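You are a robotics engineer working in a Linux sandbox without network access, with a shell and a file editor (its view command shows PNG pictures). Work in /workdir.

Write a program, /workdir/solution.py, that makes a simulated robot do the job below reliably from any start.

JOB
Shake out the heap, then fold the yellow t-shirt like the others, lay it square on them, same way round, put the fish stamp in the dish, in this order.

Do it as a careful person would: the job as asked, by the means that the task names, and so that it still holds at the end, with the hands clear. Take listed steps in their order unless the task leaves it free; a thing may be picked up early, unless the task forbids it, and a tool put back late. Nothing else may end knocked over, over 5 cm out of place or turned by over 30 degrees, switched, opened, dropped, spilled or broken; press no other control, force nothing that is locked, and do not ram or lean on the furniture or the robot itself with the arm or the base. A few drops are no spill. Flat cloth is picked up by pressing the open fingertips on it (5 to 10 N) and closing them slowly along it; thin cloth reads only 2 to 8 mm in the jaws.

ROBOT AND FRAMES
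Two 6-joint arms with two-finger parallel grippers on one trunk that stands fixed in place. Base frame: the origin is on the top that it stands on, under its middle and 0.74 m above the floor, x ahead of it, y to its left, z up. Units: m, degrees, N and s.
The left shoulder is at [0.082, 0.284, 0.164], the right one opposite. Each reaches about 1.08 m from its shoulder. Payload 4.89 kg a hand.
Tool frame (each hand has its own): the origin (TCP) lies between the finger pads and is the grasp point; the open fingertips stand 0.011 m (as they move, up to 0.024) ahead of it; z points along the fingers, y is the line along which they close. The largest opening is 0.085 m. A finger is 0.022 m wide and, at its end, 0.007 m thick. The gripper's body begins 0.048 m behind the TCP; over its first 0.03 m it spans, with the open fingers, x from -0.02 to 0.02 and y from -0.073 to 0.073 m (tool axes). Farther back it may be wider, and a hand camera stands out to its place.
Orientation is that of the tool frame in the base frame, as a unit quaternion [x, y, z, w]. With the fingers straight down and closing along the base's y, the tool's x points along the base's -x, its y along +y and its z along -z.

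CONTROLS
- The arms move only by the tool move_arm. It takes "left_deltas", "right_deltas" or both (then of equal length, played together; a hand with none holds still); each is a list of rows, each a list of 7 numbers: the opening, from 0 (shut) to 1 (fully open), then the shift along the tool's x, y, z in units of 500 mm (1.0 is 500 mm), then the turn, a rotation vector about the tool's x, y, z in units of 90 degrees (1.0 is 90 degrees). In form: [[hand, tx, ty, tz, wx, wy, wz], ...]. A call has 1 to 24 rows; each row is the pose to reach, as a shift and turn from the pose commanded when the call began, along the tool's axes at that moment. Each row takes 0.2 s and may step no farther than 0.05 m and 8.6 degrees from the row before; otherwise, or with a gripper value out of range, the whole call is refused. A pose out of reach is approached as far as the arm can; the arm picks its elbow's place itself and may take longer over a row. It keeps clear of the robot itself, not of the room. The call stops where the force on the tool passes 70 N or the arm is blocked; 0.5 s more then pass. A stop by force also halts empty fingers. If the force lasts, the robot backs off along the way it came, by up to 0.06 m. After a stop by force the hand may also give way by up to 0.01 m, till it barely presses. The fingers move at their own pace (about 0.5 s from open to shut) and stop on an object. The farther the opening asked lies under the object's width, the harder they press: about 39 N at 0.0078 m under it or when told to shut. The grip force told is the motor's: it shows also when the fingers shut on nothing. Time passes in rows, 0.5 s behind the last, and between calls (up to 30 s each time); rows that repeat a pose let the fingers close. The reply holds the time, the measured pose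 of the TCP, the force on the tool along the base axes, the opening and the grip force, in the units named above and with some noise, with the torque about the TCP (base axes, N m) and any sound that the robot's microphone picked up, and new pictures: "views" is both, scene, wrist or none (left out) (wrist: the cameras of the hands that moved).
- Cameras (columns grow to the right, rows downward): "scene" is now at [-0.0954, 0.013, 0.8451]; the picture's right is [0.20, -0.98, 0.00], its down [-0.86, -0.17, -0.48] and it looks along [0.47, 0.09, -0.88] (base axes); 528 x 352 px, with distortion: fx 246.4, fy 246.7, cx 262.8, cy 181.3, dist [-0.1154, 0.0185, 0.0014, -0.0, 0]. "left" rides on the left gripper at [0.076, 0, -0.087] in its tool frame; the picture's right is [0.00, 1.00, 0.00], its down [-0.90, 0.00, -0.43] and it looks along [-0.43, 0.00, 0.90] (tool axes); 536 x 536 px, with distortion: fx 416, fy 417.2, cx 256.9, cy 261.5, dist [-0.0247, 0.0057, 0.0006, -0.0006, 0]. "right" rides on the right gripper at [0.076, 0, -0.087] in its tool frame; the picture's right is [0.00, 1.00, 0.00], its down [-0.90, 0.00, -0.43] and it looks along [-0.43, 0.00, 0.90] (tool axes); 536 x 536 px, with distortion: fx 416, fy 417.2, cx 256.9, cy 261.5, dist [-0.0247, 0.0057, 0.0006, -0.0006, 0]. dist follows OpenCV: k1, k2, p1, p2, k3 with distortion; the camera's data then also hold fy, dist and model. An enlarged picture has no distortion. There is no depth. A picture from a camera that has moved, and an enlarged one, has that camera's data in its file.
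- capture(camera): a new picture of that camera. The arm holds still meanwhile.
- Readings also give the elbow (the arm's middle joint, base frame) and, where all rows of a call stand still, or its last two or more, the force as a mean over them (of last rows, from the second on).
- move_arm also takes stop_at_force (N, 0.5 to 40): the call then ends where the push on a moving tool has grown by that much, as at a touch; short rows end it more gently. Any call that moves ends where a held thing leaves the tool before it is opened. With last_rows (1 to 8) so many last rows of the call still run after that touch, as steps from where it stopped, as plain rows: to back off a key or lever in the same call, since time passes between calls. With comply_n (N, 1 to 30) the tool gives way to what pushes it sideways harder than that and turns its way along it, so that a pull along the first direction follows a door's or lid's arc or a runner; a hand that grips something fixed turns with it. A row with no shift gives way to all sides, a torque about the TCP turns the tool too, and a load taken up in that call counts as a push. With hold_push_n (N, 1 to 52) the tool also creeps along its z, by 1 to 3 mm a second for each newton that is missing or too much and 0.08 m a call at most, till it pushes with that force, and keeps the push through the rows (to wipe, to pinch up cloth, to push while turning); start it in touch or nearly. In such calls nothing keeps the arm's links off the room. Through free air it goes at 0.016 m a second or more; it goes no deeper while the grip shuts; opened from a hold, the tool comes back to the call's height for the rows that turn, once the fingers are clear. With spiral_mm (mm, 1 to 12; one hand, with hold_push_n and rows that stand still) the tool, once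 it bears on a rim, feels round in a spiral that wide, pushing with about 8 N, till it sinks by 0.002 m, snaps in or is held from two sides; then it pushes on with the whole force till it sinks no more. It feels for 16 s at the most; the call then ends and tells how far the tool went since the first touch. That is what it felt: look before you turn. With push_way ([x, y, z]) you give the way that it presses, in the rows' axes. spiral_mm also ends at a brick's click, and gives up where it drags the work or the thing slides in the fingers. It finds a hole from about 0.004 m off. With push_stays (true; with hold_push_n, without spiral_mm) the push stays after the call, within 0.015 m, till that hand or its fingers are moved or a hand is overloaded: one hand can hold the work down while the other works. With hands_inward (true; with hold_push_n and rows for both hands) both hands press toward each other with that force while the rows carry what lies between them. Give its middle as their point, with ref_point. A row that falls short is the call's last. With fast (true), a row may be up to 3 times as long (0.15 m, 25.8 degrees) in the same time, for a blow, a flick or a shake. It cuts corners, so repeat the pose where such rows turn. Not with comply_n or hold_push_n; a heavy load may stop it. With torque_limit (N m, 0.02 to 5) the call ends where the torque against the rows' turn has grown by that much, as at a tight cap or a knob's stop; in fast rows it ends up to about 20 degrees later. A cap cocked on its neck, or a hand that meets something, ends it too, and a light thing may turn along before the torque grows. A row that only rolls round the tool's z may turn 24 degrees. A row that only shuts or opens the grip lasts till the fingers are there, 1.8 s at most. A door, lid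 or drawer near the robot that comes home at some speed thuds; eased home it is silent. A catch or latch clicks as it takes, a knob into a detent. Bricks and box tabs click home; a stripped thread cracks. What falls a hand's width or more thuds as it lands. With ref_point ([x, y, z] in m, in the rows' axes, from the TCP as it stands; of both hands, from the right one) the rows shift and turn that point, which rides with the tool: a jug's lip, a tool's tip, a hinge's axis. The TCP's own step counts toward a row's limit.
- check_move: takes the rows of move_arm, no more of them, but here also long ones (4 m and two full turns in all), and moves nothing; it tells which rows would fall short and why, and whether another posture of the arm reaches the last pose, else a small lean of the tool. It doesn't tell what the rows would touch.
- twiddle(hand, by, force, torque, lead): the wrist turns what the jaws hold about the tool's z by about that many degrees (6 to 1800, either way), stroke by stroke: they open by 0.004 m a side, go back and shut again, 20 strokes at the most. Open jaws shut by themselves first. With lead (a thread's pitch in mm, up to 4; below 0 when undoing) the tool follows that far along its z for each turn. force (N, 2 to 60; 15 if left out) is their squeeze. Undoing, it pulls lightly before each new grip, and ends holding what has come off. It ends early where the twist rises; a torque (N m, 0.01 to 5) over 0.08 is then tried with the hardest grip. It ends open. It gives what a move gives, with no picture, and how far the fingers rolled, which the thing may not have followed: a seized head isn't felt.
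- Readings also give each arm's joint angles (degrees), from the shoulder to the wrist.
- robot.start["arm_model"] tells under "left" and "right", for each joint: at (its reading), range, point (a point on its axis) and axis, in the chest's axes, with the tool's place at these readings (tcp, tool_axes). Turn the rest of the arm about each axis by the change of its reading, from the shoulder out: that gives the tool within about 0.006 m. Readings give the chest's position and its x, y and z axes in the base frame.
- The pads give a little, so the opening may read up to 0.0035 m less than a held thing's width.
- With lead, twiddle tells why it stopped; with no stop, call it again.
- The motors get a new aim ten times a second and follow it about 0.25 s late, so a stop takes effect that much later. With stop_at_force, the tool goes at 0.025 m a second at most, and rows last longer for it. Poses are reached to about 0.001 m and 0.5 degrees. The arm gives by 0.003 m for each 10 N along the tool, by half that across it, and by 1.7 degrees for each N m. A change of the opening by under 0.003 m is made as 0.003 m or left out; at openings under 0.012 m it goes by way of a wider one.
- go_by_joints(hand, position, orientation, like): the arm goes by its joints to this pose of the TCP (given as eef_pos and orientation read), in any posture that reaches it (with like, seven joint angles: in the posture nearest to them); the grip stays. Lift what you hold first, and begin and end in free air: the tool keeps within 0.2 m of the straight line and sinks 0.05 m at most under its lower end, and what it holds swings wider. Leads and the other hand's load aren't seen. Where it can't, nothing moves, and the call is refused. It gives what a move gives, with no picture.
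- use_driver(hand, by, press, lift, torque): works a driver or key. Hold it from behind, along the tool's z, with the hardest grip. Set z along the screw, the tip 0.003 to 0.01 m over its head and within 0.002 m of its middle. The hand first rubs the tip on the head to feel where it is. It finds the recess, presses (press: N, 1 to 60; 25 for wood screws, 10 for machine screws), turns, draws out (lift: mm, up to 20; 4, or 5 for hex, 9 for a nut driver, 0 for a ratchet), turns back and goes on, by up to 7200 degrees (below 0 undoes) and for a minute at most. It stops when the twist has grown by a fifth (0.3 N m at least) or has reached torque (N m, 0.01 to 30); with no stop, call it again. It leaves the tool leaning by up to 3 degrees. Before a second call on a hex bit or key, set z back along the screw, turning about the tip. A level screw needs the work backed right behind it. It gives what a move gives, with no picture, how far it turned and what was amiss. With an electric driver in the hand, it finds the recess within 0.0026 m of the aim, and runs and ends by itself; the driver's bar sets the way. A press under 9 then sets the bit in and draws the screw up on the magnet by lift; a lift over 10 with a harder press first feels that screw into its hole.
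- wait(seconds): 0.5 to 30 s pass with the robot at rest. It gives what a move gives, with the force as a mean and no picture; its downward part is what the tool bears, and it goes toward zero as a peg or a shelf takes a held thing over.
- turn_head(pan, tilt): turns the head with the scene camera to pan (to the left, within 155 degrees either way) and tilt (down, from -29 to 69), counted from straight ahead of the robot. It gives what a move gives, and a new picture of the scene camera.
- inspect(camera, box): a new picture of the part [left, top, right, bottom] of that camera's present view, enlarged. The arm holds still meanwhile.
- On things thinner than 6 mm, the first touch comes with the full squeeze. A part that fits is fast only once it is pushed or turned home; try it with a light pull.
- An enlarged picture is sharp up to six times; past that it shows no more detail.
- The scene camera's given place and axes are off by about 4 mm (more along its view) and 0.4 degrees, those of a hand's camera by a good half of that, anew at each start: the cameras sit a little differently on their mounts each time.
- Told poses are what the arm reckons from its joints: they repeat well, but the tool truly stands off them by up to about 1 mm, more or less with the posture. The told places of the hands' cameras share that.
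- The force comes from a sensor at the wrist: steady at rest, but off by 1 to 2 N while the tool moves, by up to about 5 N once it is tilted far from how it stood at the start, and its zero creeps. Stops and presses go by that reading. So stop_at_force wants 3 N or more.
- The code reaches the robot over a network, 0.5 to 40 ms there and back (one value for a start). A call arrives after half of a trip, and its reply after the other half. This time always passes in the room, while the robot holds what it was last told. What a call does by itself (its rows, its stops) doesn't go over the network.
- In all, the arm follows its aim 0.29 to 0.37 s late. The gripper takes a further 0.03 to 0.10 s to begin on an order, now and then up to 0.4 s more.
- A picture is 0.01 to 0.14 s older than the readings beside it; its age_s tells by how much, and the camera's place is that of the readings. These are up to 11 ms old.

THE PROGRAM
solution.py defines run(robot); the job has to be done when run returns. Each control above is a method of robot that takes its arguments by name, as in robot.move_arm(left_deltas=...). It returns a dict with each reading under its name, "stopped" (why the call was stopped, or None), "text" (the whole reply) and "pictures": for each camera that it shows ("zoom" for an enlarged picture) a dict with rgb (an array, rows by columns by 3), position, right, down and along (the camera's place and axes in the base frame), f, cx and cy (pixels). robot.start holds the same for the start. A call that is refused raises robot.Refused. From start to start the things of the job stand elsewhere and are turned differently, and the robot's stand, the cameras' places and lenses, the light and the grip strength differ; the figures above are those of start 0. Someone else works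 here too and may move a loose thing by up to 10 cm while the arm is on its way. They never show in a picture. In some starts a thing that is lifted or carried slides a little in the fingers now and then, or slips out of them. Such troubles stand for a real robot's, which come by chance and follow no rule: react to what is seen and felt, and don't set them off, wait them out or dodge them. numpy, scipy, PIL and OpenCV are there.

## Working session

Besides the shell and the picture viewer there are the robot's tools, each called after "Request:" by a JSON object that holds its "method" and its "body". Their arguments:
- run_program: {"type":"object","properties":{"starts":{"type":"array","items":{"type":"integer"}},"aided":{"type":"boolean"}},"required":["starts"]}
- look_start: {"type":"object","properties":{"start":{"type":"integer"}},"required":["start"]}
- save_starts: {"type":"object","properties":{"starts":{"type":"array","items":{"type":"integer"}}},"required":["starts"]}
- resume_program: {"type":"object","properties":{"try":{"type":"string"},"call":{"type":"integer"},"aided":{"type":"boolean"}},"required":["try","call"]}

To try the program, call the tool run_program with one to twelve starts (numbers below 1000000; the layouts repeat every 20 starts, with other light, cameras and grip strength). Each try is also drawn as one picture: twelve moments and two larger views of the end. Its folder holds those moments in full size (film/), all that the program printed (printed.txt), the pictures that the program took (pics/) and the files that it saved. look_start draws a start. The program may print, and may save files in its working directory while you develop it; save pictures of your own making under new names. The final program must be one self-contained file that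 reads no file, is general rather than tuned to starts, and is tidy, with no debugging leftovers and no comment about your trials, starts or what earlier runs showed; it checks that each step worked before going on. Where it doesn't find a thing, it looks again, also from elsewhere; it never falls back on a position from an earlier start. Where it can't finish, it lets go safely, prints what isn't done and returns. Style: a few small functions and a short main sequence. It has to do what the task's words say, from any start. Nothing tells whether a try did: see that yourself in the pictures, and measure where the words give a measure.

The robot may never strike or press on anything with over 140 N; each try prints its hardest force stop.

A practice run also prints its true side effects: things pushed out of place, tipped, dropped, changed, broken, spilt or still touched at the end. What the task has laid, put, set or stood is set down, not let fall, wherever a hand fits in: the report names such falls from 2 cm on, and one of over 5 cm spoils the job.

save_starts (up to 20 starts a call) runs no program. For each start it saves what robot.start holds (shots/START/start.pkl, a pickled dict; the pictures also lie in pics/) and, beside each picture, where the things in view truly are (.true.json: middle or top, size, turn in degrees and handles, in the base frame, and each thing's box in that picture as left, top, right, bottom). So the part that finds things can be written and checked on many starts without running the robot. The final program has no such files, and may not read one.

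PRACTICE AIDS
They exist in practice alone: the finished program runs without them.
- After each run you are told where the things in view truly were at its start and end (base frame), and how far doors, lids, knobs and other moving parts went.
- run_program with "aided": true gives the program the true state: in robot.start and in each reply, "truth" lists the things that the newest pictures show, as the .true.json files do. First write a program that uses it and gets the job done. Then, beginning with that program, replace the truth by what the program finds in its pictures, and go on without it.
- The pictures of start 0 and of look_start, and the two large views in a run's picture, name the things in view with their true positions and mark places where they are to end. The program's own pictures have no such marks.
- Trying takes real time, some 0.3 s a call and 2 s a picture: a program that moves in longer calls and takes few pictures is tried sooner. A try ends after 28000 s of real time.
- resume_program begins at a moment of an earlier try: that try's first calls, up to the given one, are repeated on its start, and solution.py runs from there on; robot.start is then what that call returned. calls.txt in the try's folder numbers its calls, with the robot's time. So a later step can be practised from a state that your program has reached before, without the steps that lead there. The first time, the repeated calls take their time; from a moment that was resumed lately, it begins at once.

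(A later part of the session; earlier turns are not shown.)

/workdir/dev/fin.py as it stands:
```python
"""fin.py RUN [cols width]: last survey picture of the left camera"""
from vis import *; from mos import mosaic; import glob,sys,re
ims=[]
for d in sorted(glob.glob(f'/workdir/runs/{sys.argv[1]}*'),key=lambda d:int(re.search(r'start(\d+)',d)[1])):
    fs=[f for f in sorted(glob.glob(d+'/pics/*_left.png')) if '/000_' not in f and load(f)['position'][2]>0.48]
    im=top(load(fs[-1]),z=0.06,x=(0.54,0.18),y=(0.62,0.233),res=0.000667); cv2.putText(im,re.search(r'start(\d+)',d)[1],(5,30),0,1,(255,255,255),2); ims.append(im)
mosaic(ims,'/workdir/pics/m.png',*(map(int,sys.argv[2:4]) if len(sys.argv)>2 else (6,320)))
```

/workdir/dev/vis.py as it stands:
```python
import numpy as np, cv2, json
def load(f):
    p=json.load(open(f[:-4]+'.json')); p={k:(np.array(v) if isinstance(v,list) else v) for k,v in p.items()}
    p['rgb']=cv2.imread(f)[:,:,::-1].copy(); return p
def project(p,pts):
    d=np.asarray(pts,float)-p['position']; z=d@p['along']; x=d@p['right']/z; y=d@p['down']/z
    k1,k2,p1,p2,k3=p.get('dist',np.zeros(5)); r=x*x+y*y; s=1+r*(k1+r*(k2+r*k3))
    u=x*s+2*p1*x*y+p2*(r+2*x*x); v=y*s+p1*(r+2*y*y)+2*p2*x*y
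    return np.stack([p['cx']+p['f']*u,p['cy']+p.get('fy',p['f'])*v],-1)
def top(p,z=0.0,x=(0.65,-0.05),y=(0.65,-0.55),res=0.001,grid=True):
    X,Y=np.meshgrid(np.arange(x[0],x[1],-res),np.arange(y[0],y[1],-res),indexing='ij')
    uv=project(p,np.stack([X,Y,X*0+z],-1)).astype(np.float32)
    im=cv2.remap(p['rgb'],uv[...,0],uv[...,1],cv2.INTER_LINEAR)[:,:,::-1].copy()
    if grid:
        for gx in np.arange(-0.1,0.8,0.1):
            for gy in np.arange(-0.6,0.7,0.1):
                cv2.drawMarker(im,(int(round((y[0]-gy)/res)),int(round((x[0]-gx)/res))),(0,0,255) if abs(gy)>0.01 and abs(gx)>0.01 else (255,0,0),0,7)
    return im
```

Request:
{"method": "run_program", "body": {"starts": [1000,1001,1002,1003,1004,1005,1006,1007,1008,1009,1010,1011]}}

```text
start 1000: the program ran to its end; ended at 205 s after 86 calls; force stops 0; side effects: none; picture: runs/032_start1000/film.png
truly, at the start (base frame, m): yellow t-shirt middle [0.433, -0.096, 0.032], its own corners (two of the hem, then the upper outer ends) [[0.354, -0.1, 0.001], [0.426, -0.091, 0.001], [0.482, -0.194, 0.001], [0.378, -0.019, 0.001]], the middle of its top edge [0.517, -0.118, 0.005], 21% lying open; fish stamp middle [0.276, 0.21, 0.023], turned 90.0 degrees; dish top [0.416, 0.21, 0.013], turned 90.0 degrees; folded yellow t-shirt middle [0.371, 0.415, 0.04], turned 91.0 degrees; folded yellow t-shirt middle [0.361, 0.411, 0.019], turned 89.0 degrees; dish middle [0.416, 0.21, 0.017], turned 90.0 degrees; shirt board middle [0.366, 0.345, 0.005], turned 90.0 degrees
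truly, at the end (base frame, m): yellow t-shirt middle [0.392, 0.42, 0.062], its own corners (two of the hem, then the upper outer ends) [[0.299, 0.382, 0.061], [0.302, 0.458, 0.061], [0.389, 0.508, 0.067], [0.359, 0.445, 0.058]], the middle of its top edge [0.277, 0.438, 0.052], 30% lying open; fish stamp middle [0.418, 0.211, 0.027], turned -180.0 degrees; dish top [0.416, 0.211, 0.013], turned 90.0 degrees; folded yellow t-shirt middle [0.371, 0.415, 0.04], turned 91.0 degrees; folded yellow t-shirt middle [0.361, 0.411, 0.019], turned 89.0 degrees; shirt board middle [0.366, 0.345, 0.005], turned 90.0 degrees; dish middle [0.416, 0.211, 0.017], turned 90.0 degrees

start 1001: the program ran to its end; ended at 209 s after 87 calls; force stops 0; side effects: none; picture: runs/032_start1001/film.png
truly, at the start (base frame, m): yellow t-shirt middle [0.433, -0.096, 0.032], its own corners (two of the hem, then the upper outer ends) [[0.354, -0.1, 0.001], [0.426, -0.091, 0.001], [0.482, -0.194, 0.001], [0.378, -0.019, 0.001]], the middle of its top edge [0.517, -0.118, 0.005], 21% lying open; fish stamp middle [0.272, 0.213, 0.023], turned 94.0 degrees; dish top [0.412, 0.222, 0.013], turned 94.0 degrees; dish middle [0.412, 0.222, 0.017], turned 94.0 degrees; folded yellow t-shirt middle [0.353, 0.423, 0.04], turned 95.0 degrees; shirt board middle [0.353, 0.354, 0.005], turned 94.0 degrees; folded yellow t-shirt middle [0.341, 0.416, 0.019], turned 93.0 degrees
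truly, at the end (base frame, m): yellow t-shirt middle [0.363, 0.427, 0.063], its own corners (two of the hem, then the upper outer ends) [[0.268, 0.382, 0.062], [0.262, 0.455, 0.06], [0.368, 0.443, 0.056], [0.34, 0.398, 0.056]], the middle of its top edge [0.263, 0.426, 0.058], 26% lying open; fish stamp middle [0.413, 0.226, 0.027], turned -176.0 degrees; dish top [0.412, 0.222, 0.013], turned 94.0 degrees; folded yellow t-shirt middle [0.353, 0.423, 0.04], turned 95.0 degrees; folded yellow t-shirt middle [0.341, 0.416, 0.019], turned 93.0 degrees; shirt board middle [0.353, 0.354, 0.005], turned 94.0 degrees; dish middle [0.412, 0.222, 0.017], turned 94.0 degrees

start 1002: the program ran to its end; ended at 211 s after 90 calls; force stops 0; side effects: none; picture: runs/032_start1002/film.png
truly, at the start (base frame, m): yellow t-shirt middle [0.427, -0.114, 0.032], its own corners (two of the hem, then the upper outer ends) [[0.506, -0.11, 0.001], [0.434, -0.119, 0.001], [0.378, -0.016, 0.001], [0.482, -0.191, 0.001]], the middle of its top edge [0.343, -0.092, 0.005], 20% lying open; fish stamp middle [0.265, 0.221, 0.023], turned 96.0 degrees; dish top [0.404, 0.235, 0.013], turned 96.0 degrees; dish middle [0.404, 0.235, 0.017], turned 96.0 degrees
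truly, at the end (base frame, m): yellow t-shirt middle [0.349, 0.433, 0.063], its own corners (two of the hem, then the upper outer ends) [[0.272, 0.403, 0.059], [0.257, 0.458, 0.061], [0.331, 0.449, 0.064], [0.356, 0.447, 0.06]], the middle of its top edge [0.24, 0.431, 0.054], 27% lying open; fish stamp middle [0.406, 0.234, 0.027], turned -174.0 degrees; dish top [0.405, 0.234, 0.013], turned 96.0 degrees; folded yellow t-shirt middle [0.339, 0.434, 0.04], turned 97.0 degrees; folded yellow t-shirt middle [0.327, 0.425, 0.019], turned 94.0 degrees; shirt board middle [0.341, 0.364, 0.005], turned 96.0 degrees; dish middle [0.405, 0.234, 0.017], turned 96.0 degrees

start 1003: the program ran to its end; ended at 232 s after 95 calls; force stops 0; side effects: none; picture: runs/032_start1003/film.png
truly, at the start (base frame, m): yellow t-shirt middle [0.427, -0.114, 0.032], its own corners (two of the hem, then the upper outer ends) [[0.506, -0.11, 0.001], [0.434, -0.119, 0.001], [0.378, -0.016, 0.001], [0.482, -0.191, 0.001]], the middle of its top edge [0.343, -0.092, 0.005], 20% lying open; fish stamp middle [0.211, 0.265, 0.023], turned 72.0 degrees; dish top [0.344, 0.221, 0.013], turned 72.0 degrees; dish middle [0.344, 0.221, 0.017], turned 72.0 degrees; folded yellow t-shirt middle [0.365, 0.43, 0.04], turned 73.0 degrees; shirt board middle [0.339, 0.365, 0.005], turned 72.0 degrees
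truly, at the end (base frame, m): yellow t-shirt middle [0.387, 0.429, 0.063], its own corners (two of the hem, then the upper outer ends) [[0.301, 0.416, 0.059], [0.328, 0.502, 0.061], [0.368, 0.484, 0.065], [0.383, 0.448, 0.065]], the middle of its top edge [0.287, 0.464, 0.052], 27% lying open; fish stamp middle [0.349, 0.223, 0.027], turned 161.0 degrees; dish top [0.344, 0.221, 0.013], turned 72.0 degrees; folded yellow t-shirt middle [0.365, 0.43, 0.04], turned 73.0 degrees; folded yellow t-shirt middle [0.356, 0.428, 0.019], turned 70.0 degrees; shirt board middle [0.339, 0.365, 0.005], turned 72.0 degrees; dish middle [0.344, 0.221, 0.017], turned 72.0 degrees

start 1004: the program ran to its end; ended at 222 s after 92 calls; force stops 0; side effects: none; picture: runs/032_start1004/film.png
truly, at the start (base frame, m): yellow t-shirt middle [0.433, -0.096, 0.032], its own corners (two of the hem, then the upper outer ends) [[0.354, -0.1, 0.001], [0.426, -0.091, 0.001], [0.482, -0.194, 0.001], [0.378, -0.019, 0.001]], the middle of its top edge [0.517, -0.118, 0.005], 21% lying open; fish stamp middle [0.25, 0.221, 0.023], turned 88.0 degrees; dish top [0.39, 0.215, 0.013], turned 88.0 degrees; folded yellow t-shirt middle [0.353, 0.422, 0.04], turned 89.0 degrees; dish middle [0.39, 0.215, 0.017], turned 88.0 degrees; folded yellow t-shirt middle [0.343, 0.42, 0.019], turned 86.0 degrees; shirt board middle [0.345, 0.352, 0.005], turned 88.0 degrees
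truly, at the end (base frame, m): yellow t-shirt middle [0.372, 0.426, 0.062], its own corners (two of the hem, then the upper outer ends) [[0.275, 0.383, 0.064], [0.28, 0.454, 0.061], [0.371, 0.503, 0.064], [0.362, 0.448, 0.06]], the middle of its top edge [0.263, 0.432, 0.054], 28% lying open; fish stamp middle [0.389, 0.214, 0.027], turned 178.0 degrees; dish top [0.39, 0.215, 0.013], turned 88.0 degrees; folded yellow t-shirt middle [0.353, 0.422, 0.04], turned 89.0 degrees; folded yellow t-shirt middle [0.343, 0.42, 0.019], turned 86.0 degrees; shirt board middle [0.345, 0.352, 0.005], turned 88.0 degrees; dish middle [0.39, 0.215, 0.017], turned 88.0 degrees

start 1005: the program ran to its end; ended at 231 s after 93 calls; force stops 0; side effects: none; picture: runs/032_start1005/film.png
truly, at the start (base frame, m): yellow t-shirt middle [0.433, -0.096, 0.032], its own corners (two of the hem, then the upper outer ends) [[0.354, -0.1, 0.001], [0.426, -0.091, 0.001], [0.482, -0.194, 0.001], [0.378, -0.019, 0.001]], the middle of its top edge [0.517, -0.118, 0.005], 21% lying open; fish stamp middle [0.272, 0.241, 0.023], turned 86.0 degrees; dish top [0.412, 0.231, 0.013], turned 86.0 degrees; folded yellow t-shirt middle [0.381, 0.438, 0.04], turned 87.0 degrees; folded yellow t-shirt middle [0.371, 0.438, 0.019], turned 85.0 degrees; shirt board middle [0.371, 0.369, 0.005], turned 86.0 degrees; dish middle [0.412, 0.231, 0.017], turned 86.0 degrees
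truly, at the end (base frame, m): yellow t-shirt middle [0.396, 0.439, 0.063], its own corners (two of the hem, then the upper outer ends) [[0.307, 0.42, 0.062], [0.311, 0.461, 0.06], [0.396, 0.443, 0.07], [0.392, 0.417, 0.063]], the middle of its top edge [0.289, 0.449, 0.055], 28% lying open; fish stamp middle [0.413, 0.234, 0.027], turned 176.0 degrees; dish top [0.412, 0.231, 0.013], turned 86.0 degrees; folded yellow t-shirt middle [0.381, 0.438, 0.04], turned 87.0 degrees; folded yellow t-shirt middle [0.371, 0.438, 0.019], turned 85.0 degrees; shirt board middle [0.371, 0.369, 0.005], turned 86.0 degrees; dish middle [0.412, 0.231, 0.017], turned 86.0 degrees

start 1006: the program ran to its end; ended at 230 s after 93 calls; force stops 0; side effects: none; picture: runs/032_start1006/film.png
truly, at the start (base frame, m): yellow t-shirt middle [0.427, -0.114, 0.032], its own corners (two of the hem, then the upper outer ends) [[0.506, -0.11, 0.001], [0.434, -0.119, 0.001], [0.378, -0.016, 0.001], [0.482, -0.191, 0.001]], the middle of its top edge [0.343, -0.092, 0.005], 20% lying open; fish stamp middle [0.261, 0.236, 0.023], turned 83.0 degrees; dish top [0.4, 0.219, 0.013], turned 83.0 degrees; dish middle [0.4, 0.219, 0.017], turned 83.0 degrees; shirt board middle [0.367, 0.359, 0.005], turned 83.0 degrees; folded yellow t-shirt middle [0.381, 0.427, 0.04], turned 84.0 degrees; folded yellow t-shirt middle [0.371, 0.43, 0.019], turned 81.0 degrees
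truly, at the end (base frame, m): yellow t-shirt middle [0.399, 0.432, 0.062], its own corners (two of the hem, then the upper outer ends) [[0.308, 0.403, 0.058], [0.298, 0.489, 0.058], [0.369, 0.495, 0.062], [0.394, 0.45, 0.062]], the middle of its top edge [0.301, 0.449, 0.055], 30% lying open; fish stamp middle [0.401, 0.222, 0.027], turned 173.0 degrees; dish top [0.4, 0.219, 0.013], turned 83.0 degrees; folded yellow t-shirt middle [0.38, 0.427, 0.04], turned 84.0 degrees; folded yellow t-shirt middle [0.371, 0.43, 0.019], turned 81.0 degrees; shirt board middle [0.367, 0.359, 0.005], turned 83.0 degrees; dish middle [0.4, 0.219, 0.017], turned 83.0 degrees

start 1007: the program ran to its end; ended at 471 s after 178 calls; force stops 0; side effects: none; picture: runs/032_start1007/film.png
truly, at the start (base frame, m): yellow t-shirt middle [0.427, -0.114, 0.032], its own corners (two of the hem, then the upper outer ends) [[0.506, -0.11, 0.001], [0.434, -0.119, 0.001], [0.378, -0.016, 0.001], [0.482, -0.191, 0.001]], the middle of its top edge [0.343, -0.092, 0.005], 20% lying open; fish stamp middle [0.266, 0.211, 0.023], turned 95.0 degrees; dish top [0.405, 0.223, 0.013], turned 95.0 degrees; dish middle [0.405, 0.223, 0.017], turned 95.0 degrees; shirt board middle [0.344, 0.354, 0.005], turned 95.0 degrees
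truly, at the end (base frame, m): yellow t-shirt middle [0.356, 0.419, 0.063], its own corners (two of the hem, then the upper outer ends) [[0.276, 0.396, 0.066], [0.256, 0.463, 0.056], [0.359, 0.46, 0.061], [0.316, 0.444, 0.057]], the middle of its top edge [0.245, 0.408, 0.052], 27% lying open; fish stamp middle [0.408, 0.223, 0.027], turned -176.0 degrees; dish top [0.405, 0.223, 0.013], turned 95.0 degrees; folded yellow t-shirt middle [0.343, 0.424, 0.04], turned 96.0 degrees; folded yellow t-shirt middle [0.331, 0.415, 0.019], turned 94.0 degrees; shirt board middle [0.344, 0.354, 0.005], turned 95.0 degrees; dish middle [0.405, 0.223, 0.017], turned 95.0 degrees
Starting the shirt again: the cloth does not come into the fingers.

start 1008: the program ran to its end; ended at 221 s after 90 calls; force stops 0; side effects: none; picture: runs/032_start1008/film.png
truly, at the start (base frame, m): yellow t-shirt middle [0.433, -0.096, 0.032], its own corners (two of the hem, then the upper outer ends) [[0.354, -0.1, 0.001], [0.426, -0.091, 0.001], [0.482, -0.194, 0.001], [0.378, -0.019, 0.001]], the middle of its top edge [0.517, -0.118, 0.005], 21% lying open; fish stamp middle [0.308, 0.229, 0.023], turned 89.0 degrees; dish top [0.448, 0.227, 0.013], turned 89.0 degrees; dish middle [0.448, 0.227, 0.017], turned 89.0 degrees; folded yellow t-shirt middle [0.406, 0.432, 0.04], turned 90.0 degrees; shirt board middle [0.4, 0.363, 0.005], turned 89.0 degrees; folded yellow t-shirt middle [0.396, 0.429, 0.019], turned 88.0 degrees
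truly, at the end (base frame, m): yellow t-shirt middle [0.425, 0.436, 0.062], its own corners (two of the hem, then the upper outer ends) [[0.332, 0.403, 0.06], [0.339, 0.448, 0.06], [0.435, 0.457, 0.067], [0.422, 0.456, 0.061]], the middle of its top edge [0.316, 0.434, 0.052], 28% lying open; fish stamp middle [0.448, 0.23, 0.027], turned -180.0 degrees; dish top [0.448, 0.227, 0.013], turned 89.0 degrees; folded yellow t-shirt middle [0.406, 0.432, 0.04], turned 90.0 degrees; folded yellow t-shirt middle [0.396, 0.429, 0.019], turned 88.0 degrees; shirt board middle [0.4, 0.363, 0.005], turned 89.0 degrees; dish middle [0.448, 0.227, 0.017], turned 89.0 degrees

start 1009: the program ran to its end; ended at 231 s after 91 calls; force stops 0; side effects: none; picture: runs/032_start1009/film.png
truly, at the start (base frame, m): yellow t-shirt middle [0.427, -0.114, 0.032], its own corners (two of the hem, then the upper outer ends) [[0.506, -0.11, 0.001], [0.434, -0.119, 0.001], [0.378, -0.016, 0.001], [0.482, -0.191, 0.001]], the middle of its top edge [0.343, -0.092, 0.005], 20% lying open; fish stamp middle [0.265, 0.252, 0.023], turned 82.0 degrees; dish top [0.404, 0.232, 0.013], turned 82.0 degrees; dish middle [0.404, 0.232, 0.017], turned 82.0 degrees
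truly, at the end (base frame, m): yellow t-shirt middle [0.404, 0.448, 0.062], its own corners (two of the hem, then the upper outer ends) [[0.317, 0.434, 0.062], [0.314, 0.5, 0.059], [0.376, 0.508, 0.073], [0.397, 0.466, 0.069]], the middle of its top edge [0.296, 0.45, 0.053], 29% lying open; fish stamp middle [0.404, 0.236, 0.027], turned 172.0 degrees; dish top [0.404, 0.232, 0.013], turned 82.0 degrees; folded yellow t-shirt middle [0.388, 0.441, 0.04], turned 83.0 degrees; folded yellow t-shirt middle [0.378, 0.445, 0.019], turned 81.0 degrees; shirt board middle [0.373, 0.373, 0.005], turned 82.0 degrees; dish middle [0.404, 0.232, 0.017], turned 82.0 degrees

start 1010: the program ran to its end; ended at 221 s after 90 calls; force stops 0; side effects: none; picture: runs/032_start1010/film.png
truly, at the start (base frame, m): yellow t-shirt middle [0.433, -0.096, 0.032], its own corners (two of the hem, then the upper outer ends) [[0.354, -0.1, 0.001], [0.426, -0.091, 0.001], [0.482, -0.194, 0.001], [0.378, -0.019, 0.001]], the middle of its top edge [0.517, -0.118, 0.005], 21% lying open; fish stamp middle [0.267, 0.206, 0.023], turned 91.0 degrees; dish top [0.407, 0.209, 0.013], turned 91.0 degrees; dish middle [0.407, 0.209, 0.017], turned 91.0 degrees; folded yellow t-shirt middle [0.358, 0.413, 0.04], turned 93.0 degrees; shirt board middle [0.354, 0.343, 0.005], turned 91.0 degrees; folded yellow t-shirt middle [0.347, 0.408, 0.019], turned 90.0 degrees
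truly, at the end (base frame, m): yellow t-shirt middle [0.374, 0.42, 0.063], its own corners (two of the hem, then the upper outer ends) [[0.287, 0.392, 0.06], [0.292, 0.446, 0.059], [0.365, 0.457, 0.063], [0.367, 0.405, 0.062]], the middle of its top edge [0.271, 0.43, 0.054], 28% lying open; fish stamp middle [0.409, 0.213, 0.027], turned 180.0 degrees; dish top [0.407, 0.209, 0.013], turned 91.0 degrees; folded yellow t-shirt middle [0.358, 0.413, 0.04], turned 93.0 degrees; folded yellow t-shirt middle [0.347, 0.408, 0.019], turned 90.0 degrees; shirt board middle [0.354, 0.343, 0.005], turned 91.0 degrees; dish middle [0.407, 0.209, 0.017], turned 91.0 degrees

start 1011: the program ran to its end; ended at 218 s after 93 calls; force stops 0; side effects: none; picture: runs/032_start1011/film.png
truly, at the start (base frame, m): yellow t-shirt middle [0.433, -0.096, 0.032], its own corners (two of the hem, then the upper outer ends) [[0.354, -0.1, 0.001], [0.426, -0.091, 0.001], [0.482, -0.194, 0.001], [0.378, -0.019, 0.001]], the middle of its top edge [0.517, -0.118, 0.005], 21% lying open; fish stamp middle [0.265, 0.202, 0.023], turned 93.0 degrees; dish top [0.405, 0.209, 0.013], turned 93.0 degrees; folded yellow t-shirt middle [0.35, 0.411, 0.04], turned 94.0 degrees; folded yellow t-shirt middle [0.338, 0.405, 0.019], turned 92.0 degrees; dish middle [0.405, 0.209, 0.017], turned 93.0 degrees; shirt board middle [0.348, 0.342, 0.005], turned 93.0 degrees
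truly, at the end (base frame, m): yellow t-shirt middle [0.364, 0.41, 0.063], its own corners (two of the hem, then the upper outer ends) [[0.272, 0.386, 0.06], [0.279, 0.447, 0.062], [0.371, 0.435, 0.064], [0.368, 0.386, 0.07]], the middle of its top edge [0.257, 0.394, 0.055], 27% lying open; fish stamp middle [0.408, 0.212, 0.027], turned -177.0 degrees; dish top [0.405, 0.209, 0.013], turned 93.0 degrees; folded yellow t-shirt middle [0.35, 0.411, 0.04], turned 94.0 degrees; folded yellow t-shirt middle [0.338, 0.405, 0.019], turned 92.0 degrees; shirt board middle [0.348, 0.342, 0.005], turned 93.0 degrees; dish middle [0.405, 0.209, 0.017], turned 93.0 degrees
```

```bash
cd /workdir; grep . runs/032*/printed.txt; python3 dev/fin.py 032
```

```text
runs/032_start1007/printed.txt:Starting the shirt again: the cloth does not come into the fingers.
```

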